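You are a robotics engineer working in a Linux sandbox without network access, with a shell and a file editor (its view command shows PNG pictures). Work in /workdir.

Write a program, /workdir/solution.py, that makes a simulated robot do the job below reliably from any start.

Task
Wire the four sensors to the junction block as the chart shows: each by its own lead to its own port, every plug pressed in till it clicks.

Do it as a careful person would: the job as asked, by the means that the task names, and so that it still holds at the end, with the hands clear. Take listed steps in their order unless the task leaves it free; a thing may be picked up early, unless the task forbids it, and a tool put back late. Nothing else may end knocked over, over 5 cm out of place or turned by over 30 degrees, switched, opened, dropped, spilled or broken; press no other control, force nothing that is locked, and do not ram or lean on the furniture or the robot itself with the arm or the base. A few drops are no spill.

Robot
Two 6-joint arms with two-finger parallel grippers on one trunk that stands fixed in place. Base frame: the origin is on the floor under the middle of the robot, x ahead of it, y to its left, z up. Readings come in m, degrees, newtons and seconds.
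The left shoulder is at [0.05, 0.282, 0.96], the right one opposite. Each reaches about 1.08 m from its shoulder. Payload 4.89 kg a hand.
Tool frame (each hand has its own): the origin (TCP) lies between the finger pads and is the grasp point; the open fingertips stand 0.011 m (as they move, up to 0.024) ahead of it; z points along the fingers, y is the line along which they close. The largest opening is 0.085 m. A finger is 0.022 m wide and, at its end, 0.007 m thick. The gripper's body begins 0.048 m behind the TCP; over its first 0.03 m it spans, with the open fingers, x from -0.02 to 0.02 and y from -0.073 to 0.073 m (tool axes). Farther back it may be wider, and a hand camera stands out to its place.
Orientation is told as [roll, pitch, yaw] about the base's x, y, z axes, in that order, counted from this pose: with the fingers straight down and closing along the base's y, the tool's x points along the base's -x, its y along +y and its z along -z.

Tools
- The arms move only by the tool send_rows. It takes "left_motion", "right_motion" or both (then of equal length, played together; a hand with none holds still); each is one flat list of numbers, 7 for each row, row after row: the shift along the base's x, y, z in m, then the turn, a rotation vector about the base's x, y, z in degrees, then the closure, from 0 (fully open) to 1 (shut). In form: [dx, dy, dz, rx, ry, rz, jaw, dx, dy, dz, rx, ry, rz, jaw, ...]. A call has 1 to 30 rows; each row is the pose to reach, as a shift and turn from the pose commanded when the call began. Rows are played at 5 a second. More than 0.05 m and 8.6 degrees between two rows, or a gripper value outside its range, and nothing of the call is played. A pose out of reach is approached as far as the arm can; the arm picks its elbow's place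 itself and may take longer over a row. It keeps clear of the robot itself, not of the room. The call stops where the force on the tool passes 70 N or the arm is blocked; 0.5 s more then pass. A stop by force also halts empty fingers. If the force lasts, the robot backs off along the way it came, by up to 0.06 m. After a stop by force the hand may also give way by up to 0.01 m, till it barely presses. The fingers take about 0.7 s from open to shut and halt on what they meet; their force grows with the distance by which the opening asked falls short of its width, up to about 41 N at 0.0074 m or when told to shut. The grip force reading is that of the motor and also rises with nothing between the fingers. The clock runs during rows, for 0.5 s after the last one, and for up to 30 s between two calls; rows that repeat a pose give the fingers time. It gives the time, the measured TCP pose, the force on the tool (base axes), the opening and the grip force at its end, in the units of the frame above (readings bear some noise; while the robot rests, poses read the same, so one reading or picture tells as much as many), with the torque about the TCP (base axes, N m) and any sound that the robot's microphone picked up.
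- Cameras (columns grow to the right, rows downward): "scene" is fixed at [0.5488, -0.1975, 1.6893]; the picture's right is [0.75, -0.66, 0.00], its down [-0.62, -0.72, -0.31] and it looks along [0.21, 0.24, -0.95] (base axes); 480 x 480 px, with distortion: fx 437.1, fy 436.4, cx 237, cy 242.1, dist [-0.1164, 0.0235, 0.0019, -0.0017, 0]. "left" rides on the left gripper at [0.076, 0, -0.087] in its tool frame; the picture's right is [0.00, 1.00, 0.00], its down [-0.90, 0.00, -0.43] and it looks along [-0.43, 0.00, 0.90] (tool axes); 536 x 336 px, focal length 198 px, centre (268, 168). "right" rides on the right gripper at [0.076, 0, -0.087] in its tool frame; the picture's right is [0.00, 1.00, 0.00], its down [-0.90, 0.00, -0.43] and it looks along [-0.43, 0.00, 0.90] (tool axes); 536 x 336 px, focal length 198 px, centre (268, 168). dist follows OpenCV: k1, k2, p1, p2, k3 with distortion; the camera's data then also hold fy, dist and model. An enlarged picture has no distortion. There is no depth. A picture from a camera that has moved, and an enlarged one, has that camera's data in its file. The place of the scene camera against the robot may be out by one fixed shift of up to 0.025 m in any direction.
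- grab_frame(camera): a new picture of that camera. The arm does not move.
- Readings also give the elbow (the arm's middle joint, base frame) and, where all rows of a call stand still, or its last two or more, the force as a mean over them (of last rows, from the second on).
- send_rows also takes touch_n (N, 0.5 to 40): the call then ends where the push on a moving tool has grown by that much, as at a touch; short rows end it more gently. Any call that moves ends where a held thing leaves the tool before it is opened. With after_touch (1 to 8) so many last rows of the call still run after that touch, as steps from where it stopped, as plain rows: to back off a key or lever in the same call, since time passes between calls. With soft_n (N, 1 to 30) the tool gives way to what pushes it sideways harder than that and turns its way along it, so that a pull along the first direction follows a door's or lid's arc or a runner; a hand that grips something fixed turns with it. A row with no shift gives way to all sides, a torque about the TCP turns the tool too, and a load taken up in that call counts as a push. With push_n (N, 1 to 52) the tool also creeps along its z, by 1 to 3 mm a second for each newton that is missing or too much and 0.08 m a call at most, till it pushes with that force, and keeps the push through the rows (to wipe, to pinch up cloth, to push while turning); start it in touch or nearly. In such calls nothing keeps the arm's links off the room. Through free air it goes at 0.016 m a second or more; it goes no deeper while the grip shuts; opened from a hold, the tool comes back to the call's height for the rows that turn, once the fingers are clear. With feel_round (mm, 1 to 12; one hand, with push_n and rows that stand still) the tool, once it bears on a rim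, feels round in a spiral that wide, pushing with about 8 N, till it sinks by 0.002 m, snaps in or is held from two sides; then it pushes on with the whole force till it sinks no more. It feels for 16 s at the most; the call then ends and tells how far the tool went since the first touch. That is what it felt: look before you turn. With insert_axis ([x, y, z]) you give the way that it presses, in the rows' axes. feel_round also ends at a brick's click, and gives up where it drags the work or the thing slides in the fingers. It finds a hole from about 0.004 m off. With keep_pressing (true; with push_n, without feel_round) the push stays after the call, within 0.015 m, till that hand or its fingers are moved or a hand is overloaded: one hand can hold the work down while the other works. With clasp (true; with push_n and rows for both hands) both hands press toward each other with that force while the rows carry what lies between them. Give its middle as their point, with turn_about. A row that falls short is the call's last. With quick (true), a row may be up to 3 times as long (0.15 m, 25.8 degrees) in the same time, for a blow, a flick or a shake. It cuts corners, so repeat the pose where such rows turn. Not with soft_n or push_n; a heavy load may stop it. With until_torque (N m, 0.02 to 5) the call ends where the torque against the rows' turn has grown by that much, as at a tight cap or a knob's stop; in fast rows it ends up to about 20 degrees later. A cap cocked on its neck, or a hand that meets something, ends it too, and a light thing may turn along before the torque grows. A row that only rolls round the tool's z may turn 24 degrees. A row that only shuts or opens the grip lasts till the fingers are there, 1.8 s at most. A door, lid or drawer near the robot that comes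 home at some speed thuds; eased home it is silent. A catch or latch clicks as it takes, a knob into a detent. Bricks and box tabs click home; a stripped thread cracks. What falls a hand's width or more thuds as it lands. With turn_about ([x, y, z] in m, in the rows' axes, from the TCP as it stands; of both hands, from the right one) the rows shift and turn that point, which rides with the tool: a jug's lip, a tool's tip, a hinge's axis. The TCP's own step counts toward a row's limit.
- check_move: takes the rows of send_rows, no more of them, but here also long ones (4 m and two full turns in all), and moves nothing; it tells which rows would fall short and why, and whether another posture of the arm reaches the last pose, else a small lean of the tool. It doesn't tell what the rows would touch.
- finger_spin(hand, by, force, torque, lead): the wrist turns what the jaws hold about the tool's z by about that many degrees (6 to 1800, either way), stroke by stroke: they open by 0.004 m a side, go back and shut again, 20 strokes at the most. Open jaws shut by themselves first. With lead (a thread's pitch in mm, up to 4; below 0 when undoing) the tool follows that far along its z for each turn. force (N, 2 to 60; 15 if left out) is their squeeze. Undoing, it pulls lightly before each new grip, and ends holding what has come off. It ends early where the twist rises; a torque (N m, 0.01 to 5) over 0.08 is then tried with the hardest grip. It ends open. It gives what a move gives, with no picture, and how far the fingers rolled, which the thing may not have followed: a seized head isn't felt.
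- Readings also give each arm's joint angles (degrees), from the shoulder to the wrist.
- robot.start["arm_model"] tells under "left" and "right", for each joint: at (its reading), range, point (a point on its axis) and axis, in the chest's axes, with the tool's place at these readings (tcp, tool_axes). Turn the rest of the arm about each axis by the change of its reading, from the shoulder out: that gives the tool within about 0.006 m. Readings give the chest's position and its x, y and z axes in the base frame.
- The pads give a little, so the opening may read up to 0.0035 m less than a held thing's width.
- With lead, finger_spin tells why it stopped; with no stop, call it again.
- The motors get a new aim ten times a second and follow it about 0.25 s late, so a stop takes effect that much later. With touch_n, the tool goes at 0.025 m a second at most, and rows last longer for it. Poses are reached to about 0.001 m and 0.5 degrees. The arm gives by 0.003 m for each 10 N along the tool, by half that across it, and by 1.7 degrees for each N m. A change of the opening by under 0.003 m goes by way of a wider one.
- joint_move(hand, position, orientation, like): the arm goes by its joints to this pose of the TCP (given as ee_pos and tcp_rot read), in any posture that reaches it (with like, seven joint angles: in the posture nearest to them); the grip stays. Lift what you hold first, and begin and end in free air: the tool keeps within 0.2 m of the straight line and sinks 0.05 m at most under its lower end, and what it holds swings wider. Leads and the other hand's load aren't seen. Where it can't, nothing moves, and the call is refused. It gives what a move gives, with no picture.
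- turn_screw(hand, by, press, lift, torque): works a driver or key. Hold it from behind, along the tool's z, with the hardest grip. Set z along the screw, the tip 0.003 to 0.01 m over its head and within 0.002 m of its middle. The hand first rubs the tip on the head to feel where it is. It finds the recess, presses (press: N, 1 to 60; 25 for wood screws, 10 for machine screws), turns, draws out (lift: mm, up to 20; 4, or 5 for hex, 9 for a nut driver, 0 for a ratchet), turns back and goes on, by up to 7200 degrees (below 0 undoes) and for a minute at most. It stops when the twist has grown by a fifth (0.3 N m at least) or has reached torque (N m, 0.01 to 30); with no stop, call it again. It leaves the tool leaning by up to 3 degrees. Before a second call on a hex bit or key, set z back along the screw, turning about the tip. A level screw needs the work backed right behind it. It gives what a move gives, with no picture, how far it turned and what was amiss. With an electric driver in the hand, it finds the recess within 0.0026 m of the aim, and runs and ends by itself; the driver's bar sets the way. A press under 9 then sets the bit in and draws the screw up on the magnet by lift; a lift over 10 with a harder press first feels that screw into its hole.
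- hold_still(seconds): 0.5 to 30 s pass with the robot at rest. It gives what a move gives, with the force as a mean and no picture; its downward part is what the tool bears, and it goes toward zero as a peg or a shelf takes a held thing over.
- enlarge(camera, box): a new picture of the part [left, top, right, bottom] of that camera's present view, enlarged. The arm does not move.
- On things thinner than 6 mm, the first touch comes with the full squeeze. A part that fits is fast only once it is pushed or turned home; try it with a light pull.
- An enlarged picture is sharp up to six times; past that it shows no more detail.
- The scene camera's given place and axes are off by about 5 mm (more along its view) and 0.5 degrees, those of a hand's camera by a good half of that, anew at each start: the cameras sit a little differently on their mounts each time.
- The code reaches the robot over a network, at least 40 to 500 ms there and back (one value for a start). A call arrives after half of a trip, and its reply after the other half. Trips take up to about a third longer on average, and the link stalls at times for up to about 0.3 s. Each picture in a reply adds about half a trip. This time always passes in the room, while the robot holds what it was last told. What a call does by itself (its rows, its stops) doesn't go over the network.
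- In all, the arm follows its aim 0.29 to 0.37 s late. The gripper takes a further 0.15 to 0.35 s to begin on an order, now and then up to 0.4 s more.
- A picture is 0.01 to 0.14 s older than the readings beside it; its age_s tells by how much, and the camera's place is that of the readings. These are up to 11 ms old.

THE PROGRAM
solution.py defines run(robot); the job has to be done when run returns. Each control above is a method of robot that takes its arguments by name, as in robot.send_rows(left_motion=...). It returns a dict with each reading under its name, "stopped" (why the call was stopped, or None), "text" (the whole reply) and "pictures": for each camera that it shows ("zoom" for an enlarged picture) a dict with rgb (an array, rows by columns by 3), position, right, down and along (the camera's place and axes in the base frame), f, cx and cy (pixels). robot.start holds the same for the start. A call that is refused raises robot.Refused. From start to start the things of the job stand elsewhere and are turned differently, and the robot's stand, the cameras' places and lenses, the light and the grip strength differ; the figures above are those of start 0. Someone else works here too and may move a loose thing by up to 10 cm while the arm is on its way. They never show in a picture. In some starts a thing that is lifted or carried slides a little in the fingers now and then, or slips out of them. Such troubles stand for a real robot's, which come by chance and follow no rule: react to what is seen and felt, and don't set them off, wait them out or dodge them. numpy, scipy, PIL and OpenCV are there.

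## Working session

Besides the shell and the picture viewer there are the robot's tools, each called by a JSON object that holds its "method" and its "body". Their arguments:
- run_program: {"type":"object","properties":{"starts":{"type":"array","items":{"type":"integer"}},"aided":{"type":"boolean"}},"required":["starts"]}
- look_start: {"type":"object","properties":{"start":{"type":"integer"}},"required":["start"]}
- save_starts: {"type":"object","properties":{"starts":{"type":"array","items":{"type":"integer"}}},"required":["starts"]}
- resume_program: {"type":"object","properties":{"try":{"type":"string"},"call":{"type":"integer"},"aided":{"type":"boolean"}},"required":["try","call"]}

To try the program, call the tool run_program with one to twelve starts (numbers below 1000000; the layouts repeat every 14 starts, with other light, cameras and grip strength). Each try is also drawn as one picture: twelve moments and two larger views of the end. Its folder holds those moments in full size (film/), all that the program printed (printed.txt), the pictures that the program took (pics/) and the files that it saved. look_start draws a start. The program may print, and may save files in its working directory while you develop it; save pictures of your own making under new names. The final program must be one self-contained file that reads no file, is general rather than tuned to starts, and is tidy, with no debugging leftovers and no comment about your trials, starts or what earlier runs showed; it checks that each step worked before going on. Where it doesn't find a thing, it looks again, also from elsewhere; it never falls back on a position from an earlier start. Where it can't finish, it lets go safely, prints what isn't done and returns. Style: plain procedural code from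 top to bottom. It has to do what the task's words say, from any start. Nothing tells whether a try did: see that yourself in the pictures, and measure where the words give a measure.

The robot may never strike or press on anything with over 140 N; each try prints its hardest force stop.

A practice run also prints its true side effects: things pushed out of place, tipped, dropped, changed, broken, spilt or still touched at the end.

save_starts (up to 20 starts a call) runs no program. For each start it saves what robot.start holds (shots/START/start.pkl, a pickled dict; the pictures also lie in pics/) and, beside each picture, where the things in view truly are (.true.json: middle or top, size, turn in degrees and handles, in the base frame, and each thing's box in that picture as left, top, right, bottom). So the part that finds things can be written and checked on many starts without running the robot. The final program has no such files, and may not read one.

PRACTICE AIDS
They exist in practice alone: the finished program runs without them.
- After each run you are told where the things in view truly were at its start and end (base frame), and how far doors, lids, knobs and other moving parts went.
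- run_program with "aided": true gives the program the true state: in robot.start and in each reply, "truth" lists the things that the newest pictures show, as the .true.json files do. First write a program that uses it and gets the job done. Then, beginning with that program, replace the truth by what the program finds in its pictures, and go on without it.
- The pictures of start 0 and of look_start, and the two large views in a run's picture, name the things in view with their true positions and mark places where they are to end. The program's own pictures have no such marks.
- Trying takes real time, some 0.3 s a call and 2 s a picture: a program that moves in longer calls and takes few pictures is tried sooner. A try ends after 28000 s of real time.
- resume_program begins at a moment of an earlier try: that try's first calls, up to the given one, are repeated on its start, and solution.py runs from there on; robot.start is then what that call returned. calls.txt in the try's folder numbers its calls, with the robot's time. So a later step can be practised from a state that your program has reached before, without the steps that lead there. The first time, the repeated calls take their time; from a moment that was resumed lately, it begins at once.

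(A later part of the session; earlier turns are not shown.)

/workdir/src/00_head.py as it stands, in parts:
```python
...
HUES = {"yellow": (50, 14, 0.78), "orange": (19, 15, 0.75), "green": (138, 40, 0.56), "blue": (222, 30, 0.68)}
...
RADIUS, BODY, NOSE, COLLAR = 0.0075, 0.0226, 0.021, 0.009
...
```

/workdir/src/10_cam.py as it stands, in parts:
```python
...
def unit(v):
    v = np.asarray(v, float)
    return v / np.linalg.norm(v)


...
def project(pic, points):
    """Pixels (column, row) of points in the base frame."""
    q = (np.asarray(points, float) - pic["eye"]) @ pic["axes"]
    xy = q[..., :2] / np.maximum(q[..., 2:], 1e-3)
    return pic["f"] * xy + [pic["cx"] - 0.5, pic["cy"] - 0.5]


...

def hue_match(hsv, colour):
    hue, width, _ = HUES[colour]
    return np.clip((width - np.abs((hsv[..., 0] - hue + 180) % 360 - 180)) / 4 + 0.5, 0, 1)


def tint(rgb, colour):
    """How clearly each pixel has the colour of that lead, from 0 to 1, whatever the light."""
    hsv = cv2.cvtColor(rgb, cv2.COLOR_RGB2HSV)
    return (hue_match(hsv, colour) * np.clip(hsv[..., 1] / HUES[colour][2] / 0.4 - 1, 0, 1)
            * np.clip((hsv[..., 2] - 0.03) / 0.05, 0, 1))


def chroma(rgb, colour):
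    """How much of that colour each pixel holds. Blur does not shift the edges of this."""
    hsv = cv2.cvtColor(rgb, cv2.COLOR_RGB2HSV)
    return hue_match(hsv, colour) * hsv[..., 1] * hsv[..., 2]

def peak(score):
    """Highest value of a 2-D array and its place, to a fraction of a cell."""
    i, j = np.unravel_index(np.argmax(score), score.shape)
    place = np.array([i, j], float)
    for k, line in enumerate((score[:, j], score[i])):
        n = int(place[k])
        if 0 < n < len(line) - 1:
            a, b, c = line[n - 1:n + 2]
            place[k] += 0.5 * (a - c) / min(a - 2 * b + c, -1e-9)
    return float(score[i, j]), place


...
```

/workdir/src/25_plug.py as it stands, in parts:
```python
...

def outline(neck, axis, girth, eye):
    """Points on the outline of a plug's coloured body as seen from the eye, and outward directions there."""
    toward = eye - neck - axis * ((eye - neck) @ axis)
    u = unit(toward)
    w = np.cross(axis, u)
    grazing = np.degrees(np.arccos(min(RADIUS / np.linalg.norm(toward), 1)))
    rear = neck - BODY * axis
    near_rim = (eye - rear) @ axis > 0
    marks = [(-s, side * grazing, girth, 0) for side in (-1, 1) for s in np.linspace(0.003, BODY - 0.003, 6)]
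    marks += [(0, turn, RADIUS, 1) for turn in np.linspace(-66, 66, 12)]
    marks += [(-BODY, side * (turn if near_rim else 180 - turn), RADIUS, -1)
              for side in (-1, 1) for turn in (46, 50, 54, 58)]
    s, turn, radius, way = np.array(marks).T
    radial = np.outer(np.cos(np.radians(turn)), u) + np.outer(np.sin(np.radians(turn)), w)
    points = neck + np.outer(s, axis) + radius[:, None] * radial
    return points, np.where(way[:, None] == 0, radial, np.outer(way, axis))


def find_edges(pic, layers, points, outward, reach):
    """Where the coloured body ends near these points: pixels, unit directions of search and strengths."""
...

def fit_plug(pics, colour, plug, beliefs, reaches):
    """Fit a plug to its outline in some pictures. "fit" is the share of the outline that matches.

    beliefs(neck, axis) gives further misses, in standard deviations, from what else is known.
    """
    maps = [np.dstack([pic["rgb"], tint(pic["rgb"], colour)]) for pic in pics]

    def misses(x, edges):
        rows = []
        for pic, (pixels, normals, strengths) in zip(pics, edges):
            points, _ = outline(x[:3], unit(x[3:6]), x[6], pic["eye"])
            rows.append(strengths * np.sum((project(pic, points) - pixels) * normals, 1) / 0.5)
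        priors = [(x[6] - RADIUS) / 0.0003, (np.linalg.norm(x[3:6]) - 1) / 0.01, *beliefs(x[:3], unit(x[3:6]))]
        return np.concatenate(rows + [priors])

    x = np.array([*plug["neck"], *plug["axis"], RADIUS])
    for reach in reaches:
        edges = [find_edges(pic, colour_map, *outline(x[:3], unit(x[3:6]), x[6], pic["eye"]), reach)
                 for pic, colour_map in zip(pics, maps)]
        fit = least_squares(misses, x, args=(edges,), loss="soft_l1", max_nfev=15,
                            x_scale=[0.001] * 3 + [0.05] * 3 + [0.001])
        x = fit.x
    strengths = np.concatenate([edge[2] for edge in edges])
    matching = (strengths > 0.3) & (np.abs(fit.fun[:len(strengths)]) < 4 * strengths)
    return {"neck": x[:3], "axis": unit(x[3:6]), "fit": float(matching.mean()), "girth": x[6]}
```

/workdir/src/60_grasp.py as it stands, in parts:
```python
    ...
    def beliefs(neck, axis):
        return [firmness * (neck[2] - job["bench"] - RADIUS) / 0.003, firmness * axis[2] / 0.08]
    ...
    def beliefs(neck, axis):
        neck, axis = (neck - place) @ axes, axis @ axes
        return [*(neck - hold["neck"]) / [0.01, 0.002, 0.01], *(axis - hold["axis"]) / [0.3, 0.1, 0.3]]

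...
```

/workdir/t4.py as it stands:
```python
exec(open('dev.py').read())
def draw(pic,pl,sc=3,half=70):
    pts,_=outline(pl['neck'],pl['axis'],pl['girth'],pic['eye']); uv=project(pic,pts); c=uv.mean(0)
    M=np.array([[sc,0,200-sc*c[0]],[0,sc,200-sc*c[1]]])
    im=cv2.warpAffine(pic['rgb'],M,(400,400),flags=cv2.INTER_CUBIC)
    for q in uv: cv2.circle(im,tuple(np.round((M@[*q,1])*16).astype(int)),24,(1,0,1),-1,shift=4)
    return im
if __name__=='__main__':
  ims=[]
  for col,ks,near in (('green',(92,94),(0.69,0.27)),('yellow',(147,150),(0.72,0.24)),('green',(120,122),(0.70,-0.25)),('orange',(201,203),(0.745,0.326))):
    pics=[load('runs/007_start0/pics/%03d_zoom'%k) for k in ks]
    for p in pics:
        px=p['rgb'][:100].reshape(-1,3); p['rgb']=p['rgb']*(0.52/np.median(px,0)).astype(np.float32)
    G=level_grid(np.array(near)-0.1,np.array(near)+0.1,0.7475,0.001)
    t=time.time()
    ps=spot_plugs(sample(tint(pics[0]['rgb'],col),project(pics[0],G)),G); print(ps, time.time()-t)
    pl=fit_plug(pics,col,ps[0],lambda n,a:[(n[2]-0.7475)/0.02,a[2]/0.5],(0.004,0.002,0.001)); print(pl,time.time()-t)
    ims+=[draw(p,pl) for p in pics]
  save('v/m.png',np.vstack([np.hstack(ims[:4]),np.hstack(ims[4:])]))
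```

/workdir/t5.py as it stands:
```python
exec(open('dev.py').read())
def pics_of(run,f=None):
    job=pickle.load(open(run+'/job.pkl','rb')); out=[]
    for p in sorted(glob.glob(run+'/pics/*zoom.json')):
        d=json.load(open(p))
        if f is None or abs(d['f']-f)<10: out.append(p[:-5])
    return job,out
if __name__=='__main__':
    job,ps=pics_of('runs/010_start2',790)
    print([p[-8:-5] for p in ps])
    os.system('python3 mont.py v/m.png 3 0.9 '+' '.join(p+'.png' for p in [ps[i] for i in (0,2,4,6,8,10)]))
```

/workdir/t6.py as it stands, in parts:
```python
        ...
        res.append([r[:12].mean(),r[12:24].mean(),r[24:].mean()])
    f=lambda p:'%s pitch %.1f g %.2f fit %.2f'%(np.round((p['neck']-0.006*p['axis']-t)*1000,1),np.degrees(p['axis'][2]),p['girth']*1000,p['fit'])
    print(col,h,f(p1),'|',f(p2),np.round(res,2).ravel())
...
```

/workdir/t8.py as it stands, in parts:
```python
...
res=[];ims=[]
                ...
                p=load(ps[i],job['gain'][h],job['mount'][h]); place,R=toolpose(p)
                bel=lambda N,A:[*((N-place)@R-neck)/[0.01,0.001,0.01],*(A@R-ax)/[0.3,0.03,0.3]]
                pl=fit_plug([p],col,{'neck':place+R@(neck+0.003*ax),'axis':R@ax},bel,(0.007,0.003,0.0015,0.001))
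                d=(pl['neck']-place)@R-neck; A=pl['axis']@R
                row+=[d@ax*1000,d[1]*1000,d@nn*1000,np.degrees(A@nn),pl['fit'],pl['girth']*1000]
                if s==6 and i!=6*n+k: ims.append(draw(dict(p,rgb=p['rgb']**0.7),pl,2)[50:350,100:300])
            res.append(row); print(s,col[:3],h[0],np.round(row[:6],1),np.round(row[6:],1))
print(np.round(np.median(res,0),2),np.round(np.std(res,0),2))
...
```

View /workdir/v/m.png

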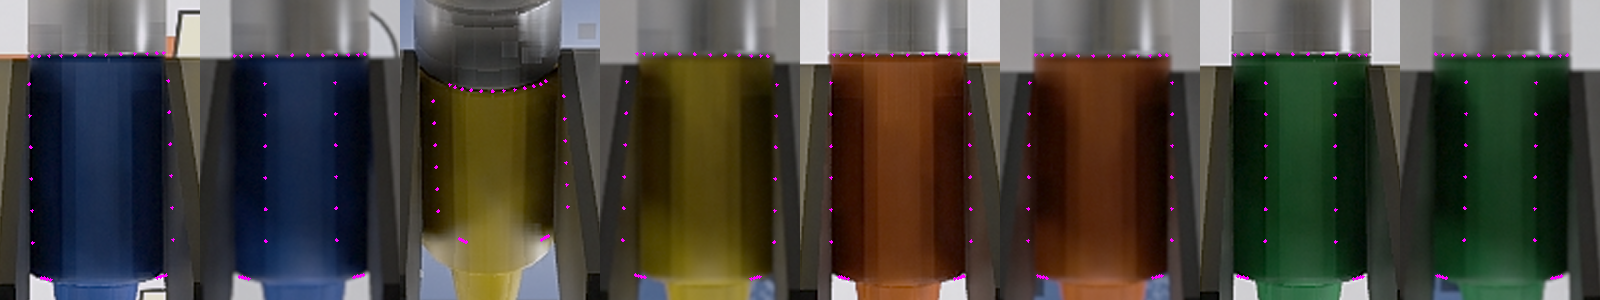

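```bash
cd /workdir && python3 - <<'E'
s=open('src/25_plug.py').read()
s=s.replace('def outline(neck, axis, girth, eye):','def outline(neck, axis, eye, sides):')
s=s.replace('''    marks = [(-s, side * grazing, girth, 0) for side in (-1, 1) for s in np.linspace(0.003, BODY - 0.003, 6)]
    marks += [(0, turn, RADIUS, 1) for turn in np.linspace(-66, 66, 12)]
    marks += [(-BODY, side * (turn if near_rim else 180 - turn), RADIUS, -1)
              for side in (-1, 1) for turn in (46, 50, 54, 58)]
    s, turn, radius, way = np.array(marks).T''','''    marks = [(0, turn, 1) for turn in np.linspace(-66, 66, 12)]
    marks += [(-BODY, side * (turn if near_rim else 180 - turn), -1) for side in (-1, 1) for turn in (44, 48, 52, 56)]
    if sides:
        marks += [(-s, side * grazing, 0) for side in (-1, 1) for s in np.linspace(0.003, BODY - 0.003, 6)]
    s, turn, way = np.array(marks).T''')
s=s.replace('radius[:, None] * radial','RADIUS * radial')
a=s.index('def fit_plug')
s=s[:a]+'''def fit_plug(pics, colour, plug, beliefs, reaches, sides=True):
    """Fit a plug to its outline in some pictures. "fit" is the share of the outline that matches.

    beliefs(neck, axis) gives further misses, in standard deviations, from what else is known.
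    """
    layers = [np.dstack([pic["rgb"], tint(pic["rgb"], colour)]) for pic in pics]

    def misses(x, edges):
        rows = []
        for pic, (pixels, normals, strengths) in zip(pics, edges):
            points, _ = outline(x[:3], unit(x[3:]), pic["eye"], sides)
            rows.append(strengths * np.sum((project(pic, points) - pixels) * normals, 1) / 0.5)
        return np.concatenate(rows + [[(np.linalg.norm(x[3:]) - 1) / 0.01], beliefs(x[:3], unit(x[3:]))])

    x = np.array([*plug["neck"], *plug["axis"]])
    for reach in reaches:
        edges = [find_edges(pic, layer, *outline(x[:3], unit(x[3:]), pic["eye"], sides), reach)
                 for pic, layer in zip(pics, layers)]
        fit = least_squares(misses, x, args=(edges,), loss="soft_l1", max_nfev=20, x_scale=[0.001] * 3 + [0.05] * 3)
        x = fit.x
    strengths = np.concatenate([edge[2] for edge in edges])
    matching = (strengths > 0.3) & (np.abs(fit.fun[:len(strengths)]) < 4 * strengths)
    return {"neck": x[:3], "axis": unit(x[3:]), "fit": float(matching.mean())}
'''
open('src/25_plug.py','w').write(s)
s=open('src/10_cam.py').read()
a=s.index('def hue_match'); b=s.index('def peak')
s=s[:a]+'''def tint(rgb, colour):
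    """How clearly each pixel has the colour of that lead, from 0 to 1, whatever the light."""
    hsv = cv2.cvtColor(rgb, cv2.COLOR_RGB2HSV)
    hue, width, saturation = HUES[colour]
    off = np.abs((hsv[..., 0] - hue + 180) % 360 - 180)
    return (np.clip((width - off) / 4 + 0.5, 0, 1) * np.clip(hsv[..., 1] / saturation / 0.4 - 1, 0, 1)
            * np.clip((hsv[..., 2] - 0.02) / 0.03, 0, 1))


'''+s[b:]
open('src/10_cam.py','w').write(s)
s=open('t4.py').read().replace("outline(pl['neck'],pl['axis'],pl['girth'],pic['eye'])","outline(pl['neck'],pl['axis'],pic['eye'],True)");open('t4.py','w').write(s)
s=open('t8.py').read().replace("(0.007,0.003,0.0015,0.001))","(0.007,0.003,0.0015,0.001),False)").replace("pl['girth']*1000","0").replace("[0.01,0.001,0.01]","[0.01,0.0002,0.01]").replace("[0.3,0.03,0.3]","[0.3,0.02,0.3]").replace("            res.append(row); print","            if firm[2*n+k]: res.append(row); print");open('t8.py','w').write(s)
s=open('t6.py').read()
a=s.index('    res=[]'); b=s.index("    f=lambda")
s=s[:a]+'    res=[]\n'+s[b:].replace("p['girth']*1000","0");open('t6.py','w').write(s)
E
OMP_NUM_THREADS=1 python3 t6.py;  OMP_NUM_THREADS=1 python3 t8.py
```

```text
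yellow left [ 0.1 -0.8  1.5] pitch -1.6 g 0.00 fit 1.00 | [ 0.  -0.8  1.5] pitch -0.2 g 0.00 fit 1.00 []
yellow right [ 4.  -4.9  1.7] pitch -1.2 g 0.00 fit 1.00 | [ 4.5 -4.7  0.8] pitch -1.8 g 0.00 fit 0.98 []
blue left [ 0.7 -0.1 -0.7] pitch -2.1 g 0.00 fit 1.00 | [-0.1 -0.6  0.7] pitch -0.5 g 0.00 fit 1.00 []
blue right [ 2.4 -5.1  1.4] pitch -0.1 g 0.00 fit 1.00 | [ 2.8 -4.6  1. ] pitch -1.7 g 0.00 fit 1.00 []
orange left [-0.2 -0.6  0.8] pitch -1.8 g 0.00 fit 1.00 | [-0.2 -0.7  0.8] pitch -0.8 g 0.00 fit 1.00 []
orange right [ 0.3 -4.4  1.9] pitch -1.4 g 0.00 fit 1.00 | [ 0.7 -4.5  0.7] pitch -0.3 g 0.00 fit 1.00 []
green left [ 0.6 -0.6  0.4] pitch -2.2 g 0.00 fit 1.00 | [ 0.4 -0.8  0.9] pitch -1.0 g 0.00 fit 1.00 []
green right [ 2.1 -4.6  0.1] pitch 0.1 g 0.00 fit 1.00 | [ 1.4 -4.2  1.5] pitch -1.0 g 0.00 fit 1.00 []
1 ora l [ 0.5  0.   0.4 -0.5  1.   0. ] [0.6 0.  0.4 0.7 1.  0. ]
1 ora r [0.5 0.  2.3 4.4 1.  0. ] [0.7 0.  3.  5.2 1.  0. ]
1 blu l [ 0.7  0.  -0.4 -1.4  1.   0. ] [ 0.8  0.  -0.3  0.5  1.   0. ]
1 blu r [0.  0.  1.5 2.5 1.  0. ] [0.1 0.  1.2 2.4 0.7 0. ]
1 yel l [0.6 0.  0.2 0.1 1.  0. ] [0.6 0.  0.  0.3 1.  0. ]
1 yel r [0.5 0.  0.7 1.6 0.9 0. ] [0.6 0.  0.4 2.3 0.8 0. ]
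1 gre l [ 0.4  0.  -0.7 -3.4  1.   0. ] [0.7 0.  0.6 0.5 1.  0. ]
1 gre r [ 0.5  0.   0.4 -0.8  1.   0. ] [ 0.4  0.   0.4 -0.7  1.   0. ]
2 yel l [ 1.2 -0.   2.7  4.7  1.   0. ] [ 2.1 -0.   7.6 12.1  0.9  0. ]
2 yel r [-0.7  0.   1.5  1.8  0.7  0. ] [-0.8  0.   0.1  2.2  0.8  0. ]
2 gre l [ 0.7 -0.  -0.8 -1.8  1.   0. ] [ 1.1 -0.   0.5  2.7  1.   0. ]
2 gre r [-1.1  0.  -0.8  0.4  1.   0. ] [-2.6  0.  -7.5 -8.6  0.6  0. ]
2 blu l [ 0.6 -0.  -0.5 -1.   1.   0. ] [ 1.  -0.   1.6  5.7  1.   0. ]
2 blu r [-0.5  0.   1.1  3.5  1.   0. ] [-1.1  0.  -2.7 -0.   0.4  0. ]
2 ora l [ 0.7 -0.  -0.5 -1.3  1.   0. ] [ 1.  -0.   0.7  2.   1.   0. ]
6 blu l [ 0.4 -0.  -0.6 -2.   1.   0. ] [ 0.5 -0.  -0.5 -0.4  1.   0. ]
6 blu r [ 0.8 -0.  -1.3 -2.   1.   0. ] [ 0.8 -0.  -1.4 -1.1  1.   0. ]
6 yel r [ 0.6  0.  -0.4  0.3  1.   0. ] [ 0.5  0.  -1.1 -1.1  1.   0. ]
6 ora l [ 0.6 -0.  -0.   0.8  1.   0. ] [ 0.6 -0.  -0.1  0.1  1.   0. ]
6 ora r [ 1.   0.  -0.7 -1.6  1.   0. ] [ 1.2 -0.  -0.2  0.4  1.   0. ]
6 gre l [ 0.4 -0.   0.2 -1.9  1.   0. ] [ 0.4 -0.  -0.3 -0.6  1.   0. ]
6 gre r [ 0.9  0.   0.1 -0.8  1.   0. ] [1.1 0.  0.4 1.3 1.  0. ]
[ 0.53  0.01  0.04 -0.63  0.98  0.    0.58  0.01  0.23  0.5   0.95  0.  ] [0.53 0.01 1.03 2.15 0.06 0.   0.92 0.01 2.51 3.59 0.15 0.  ]
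```

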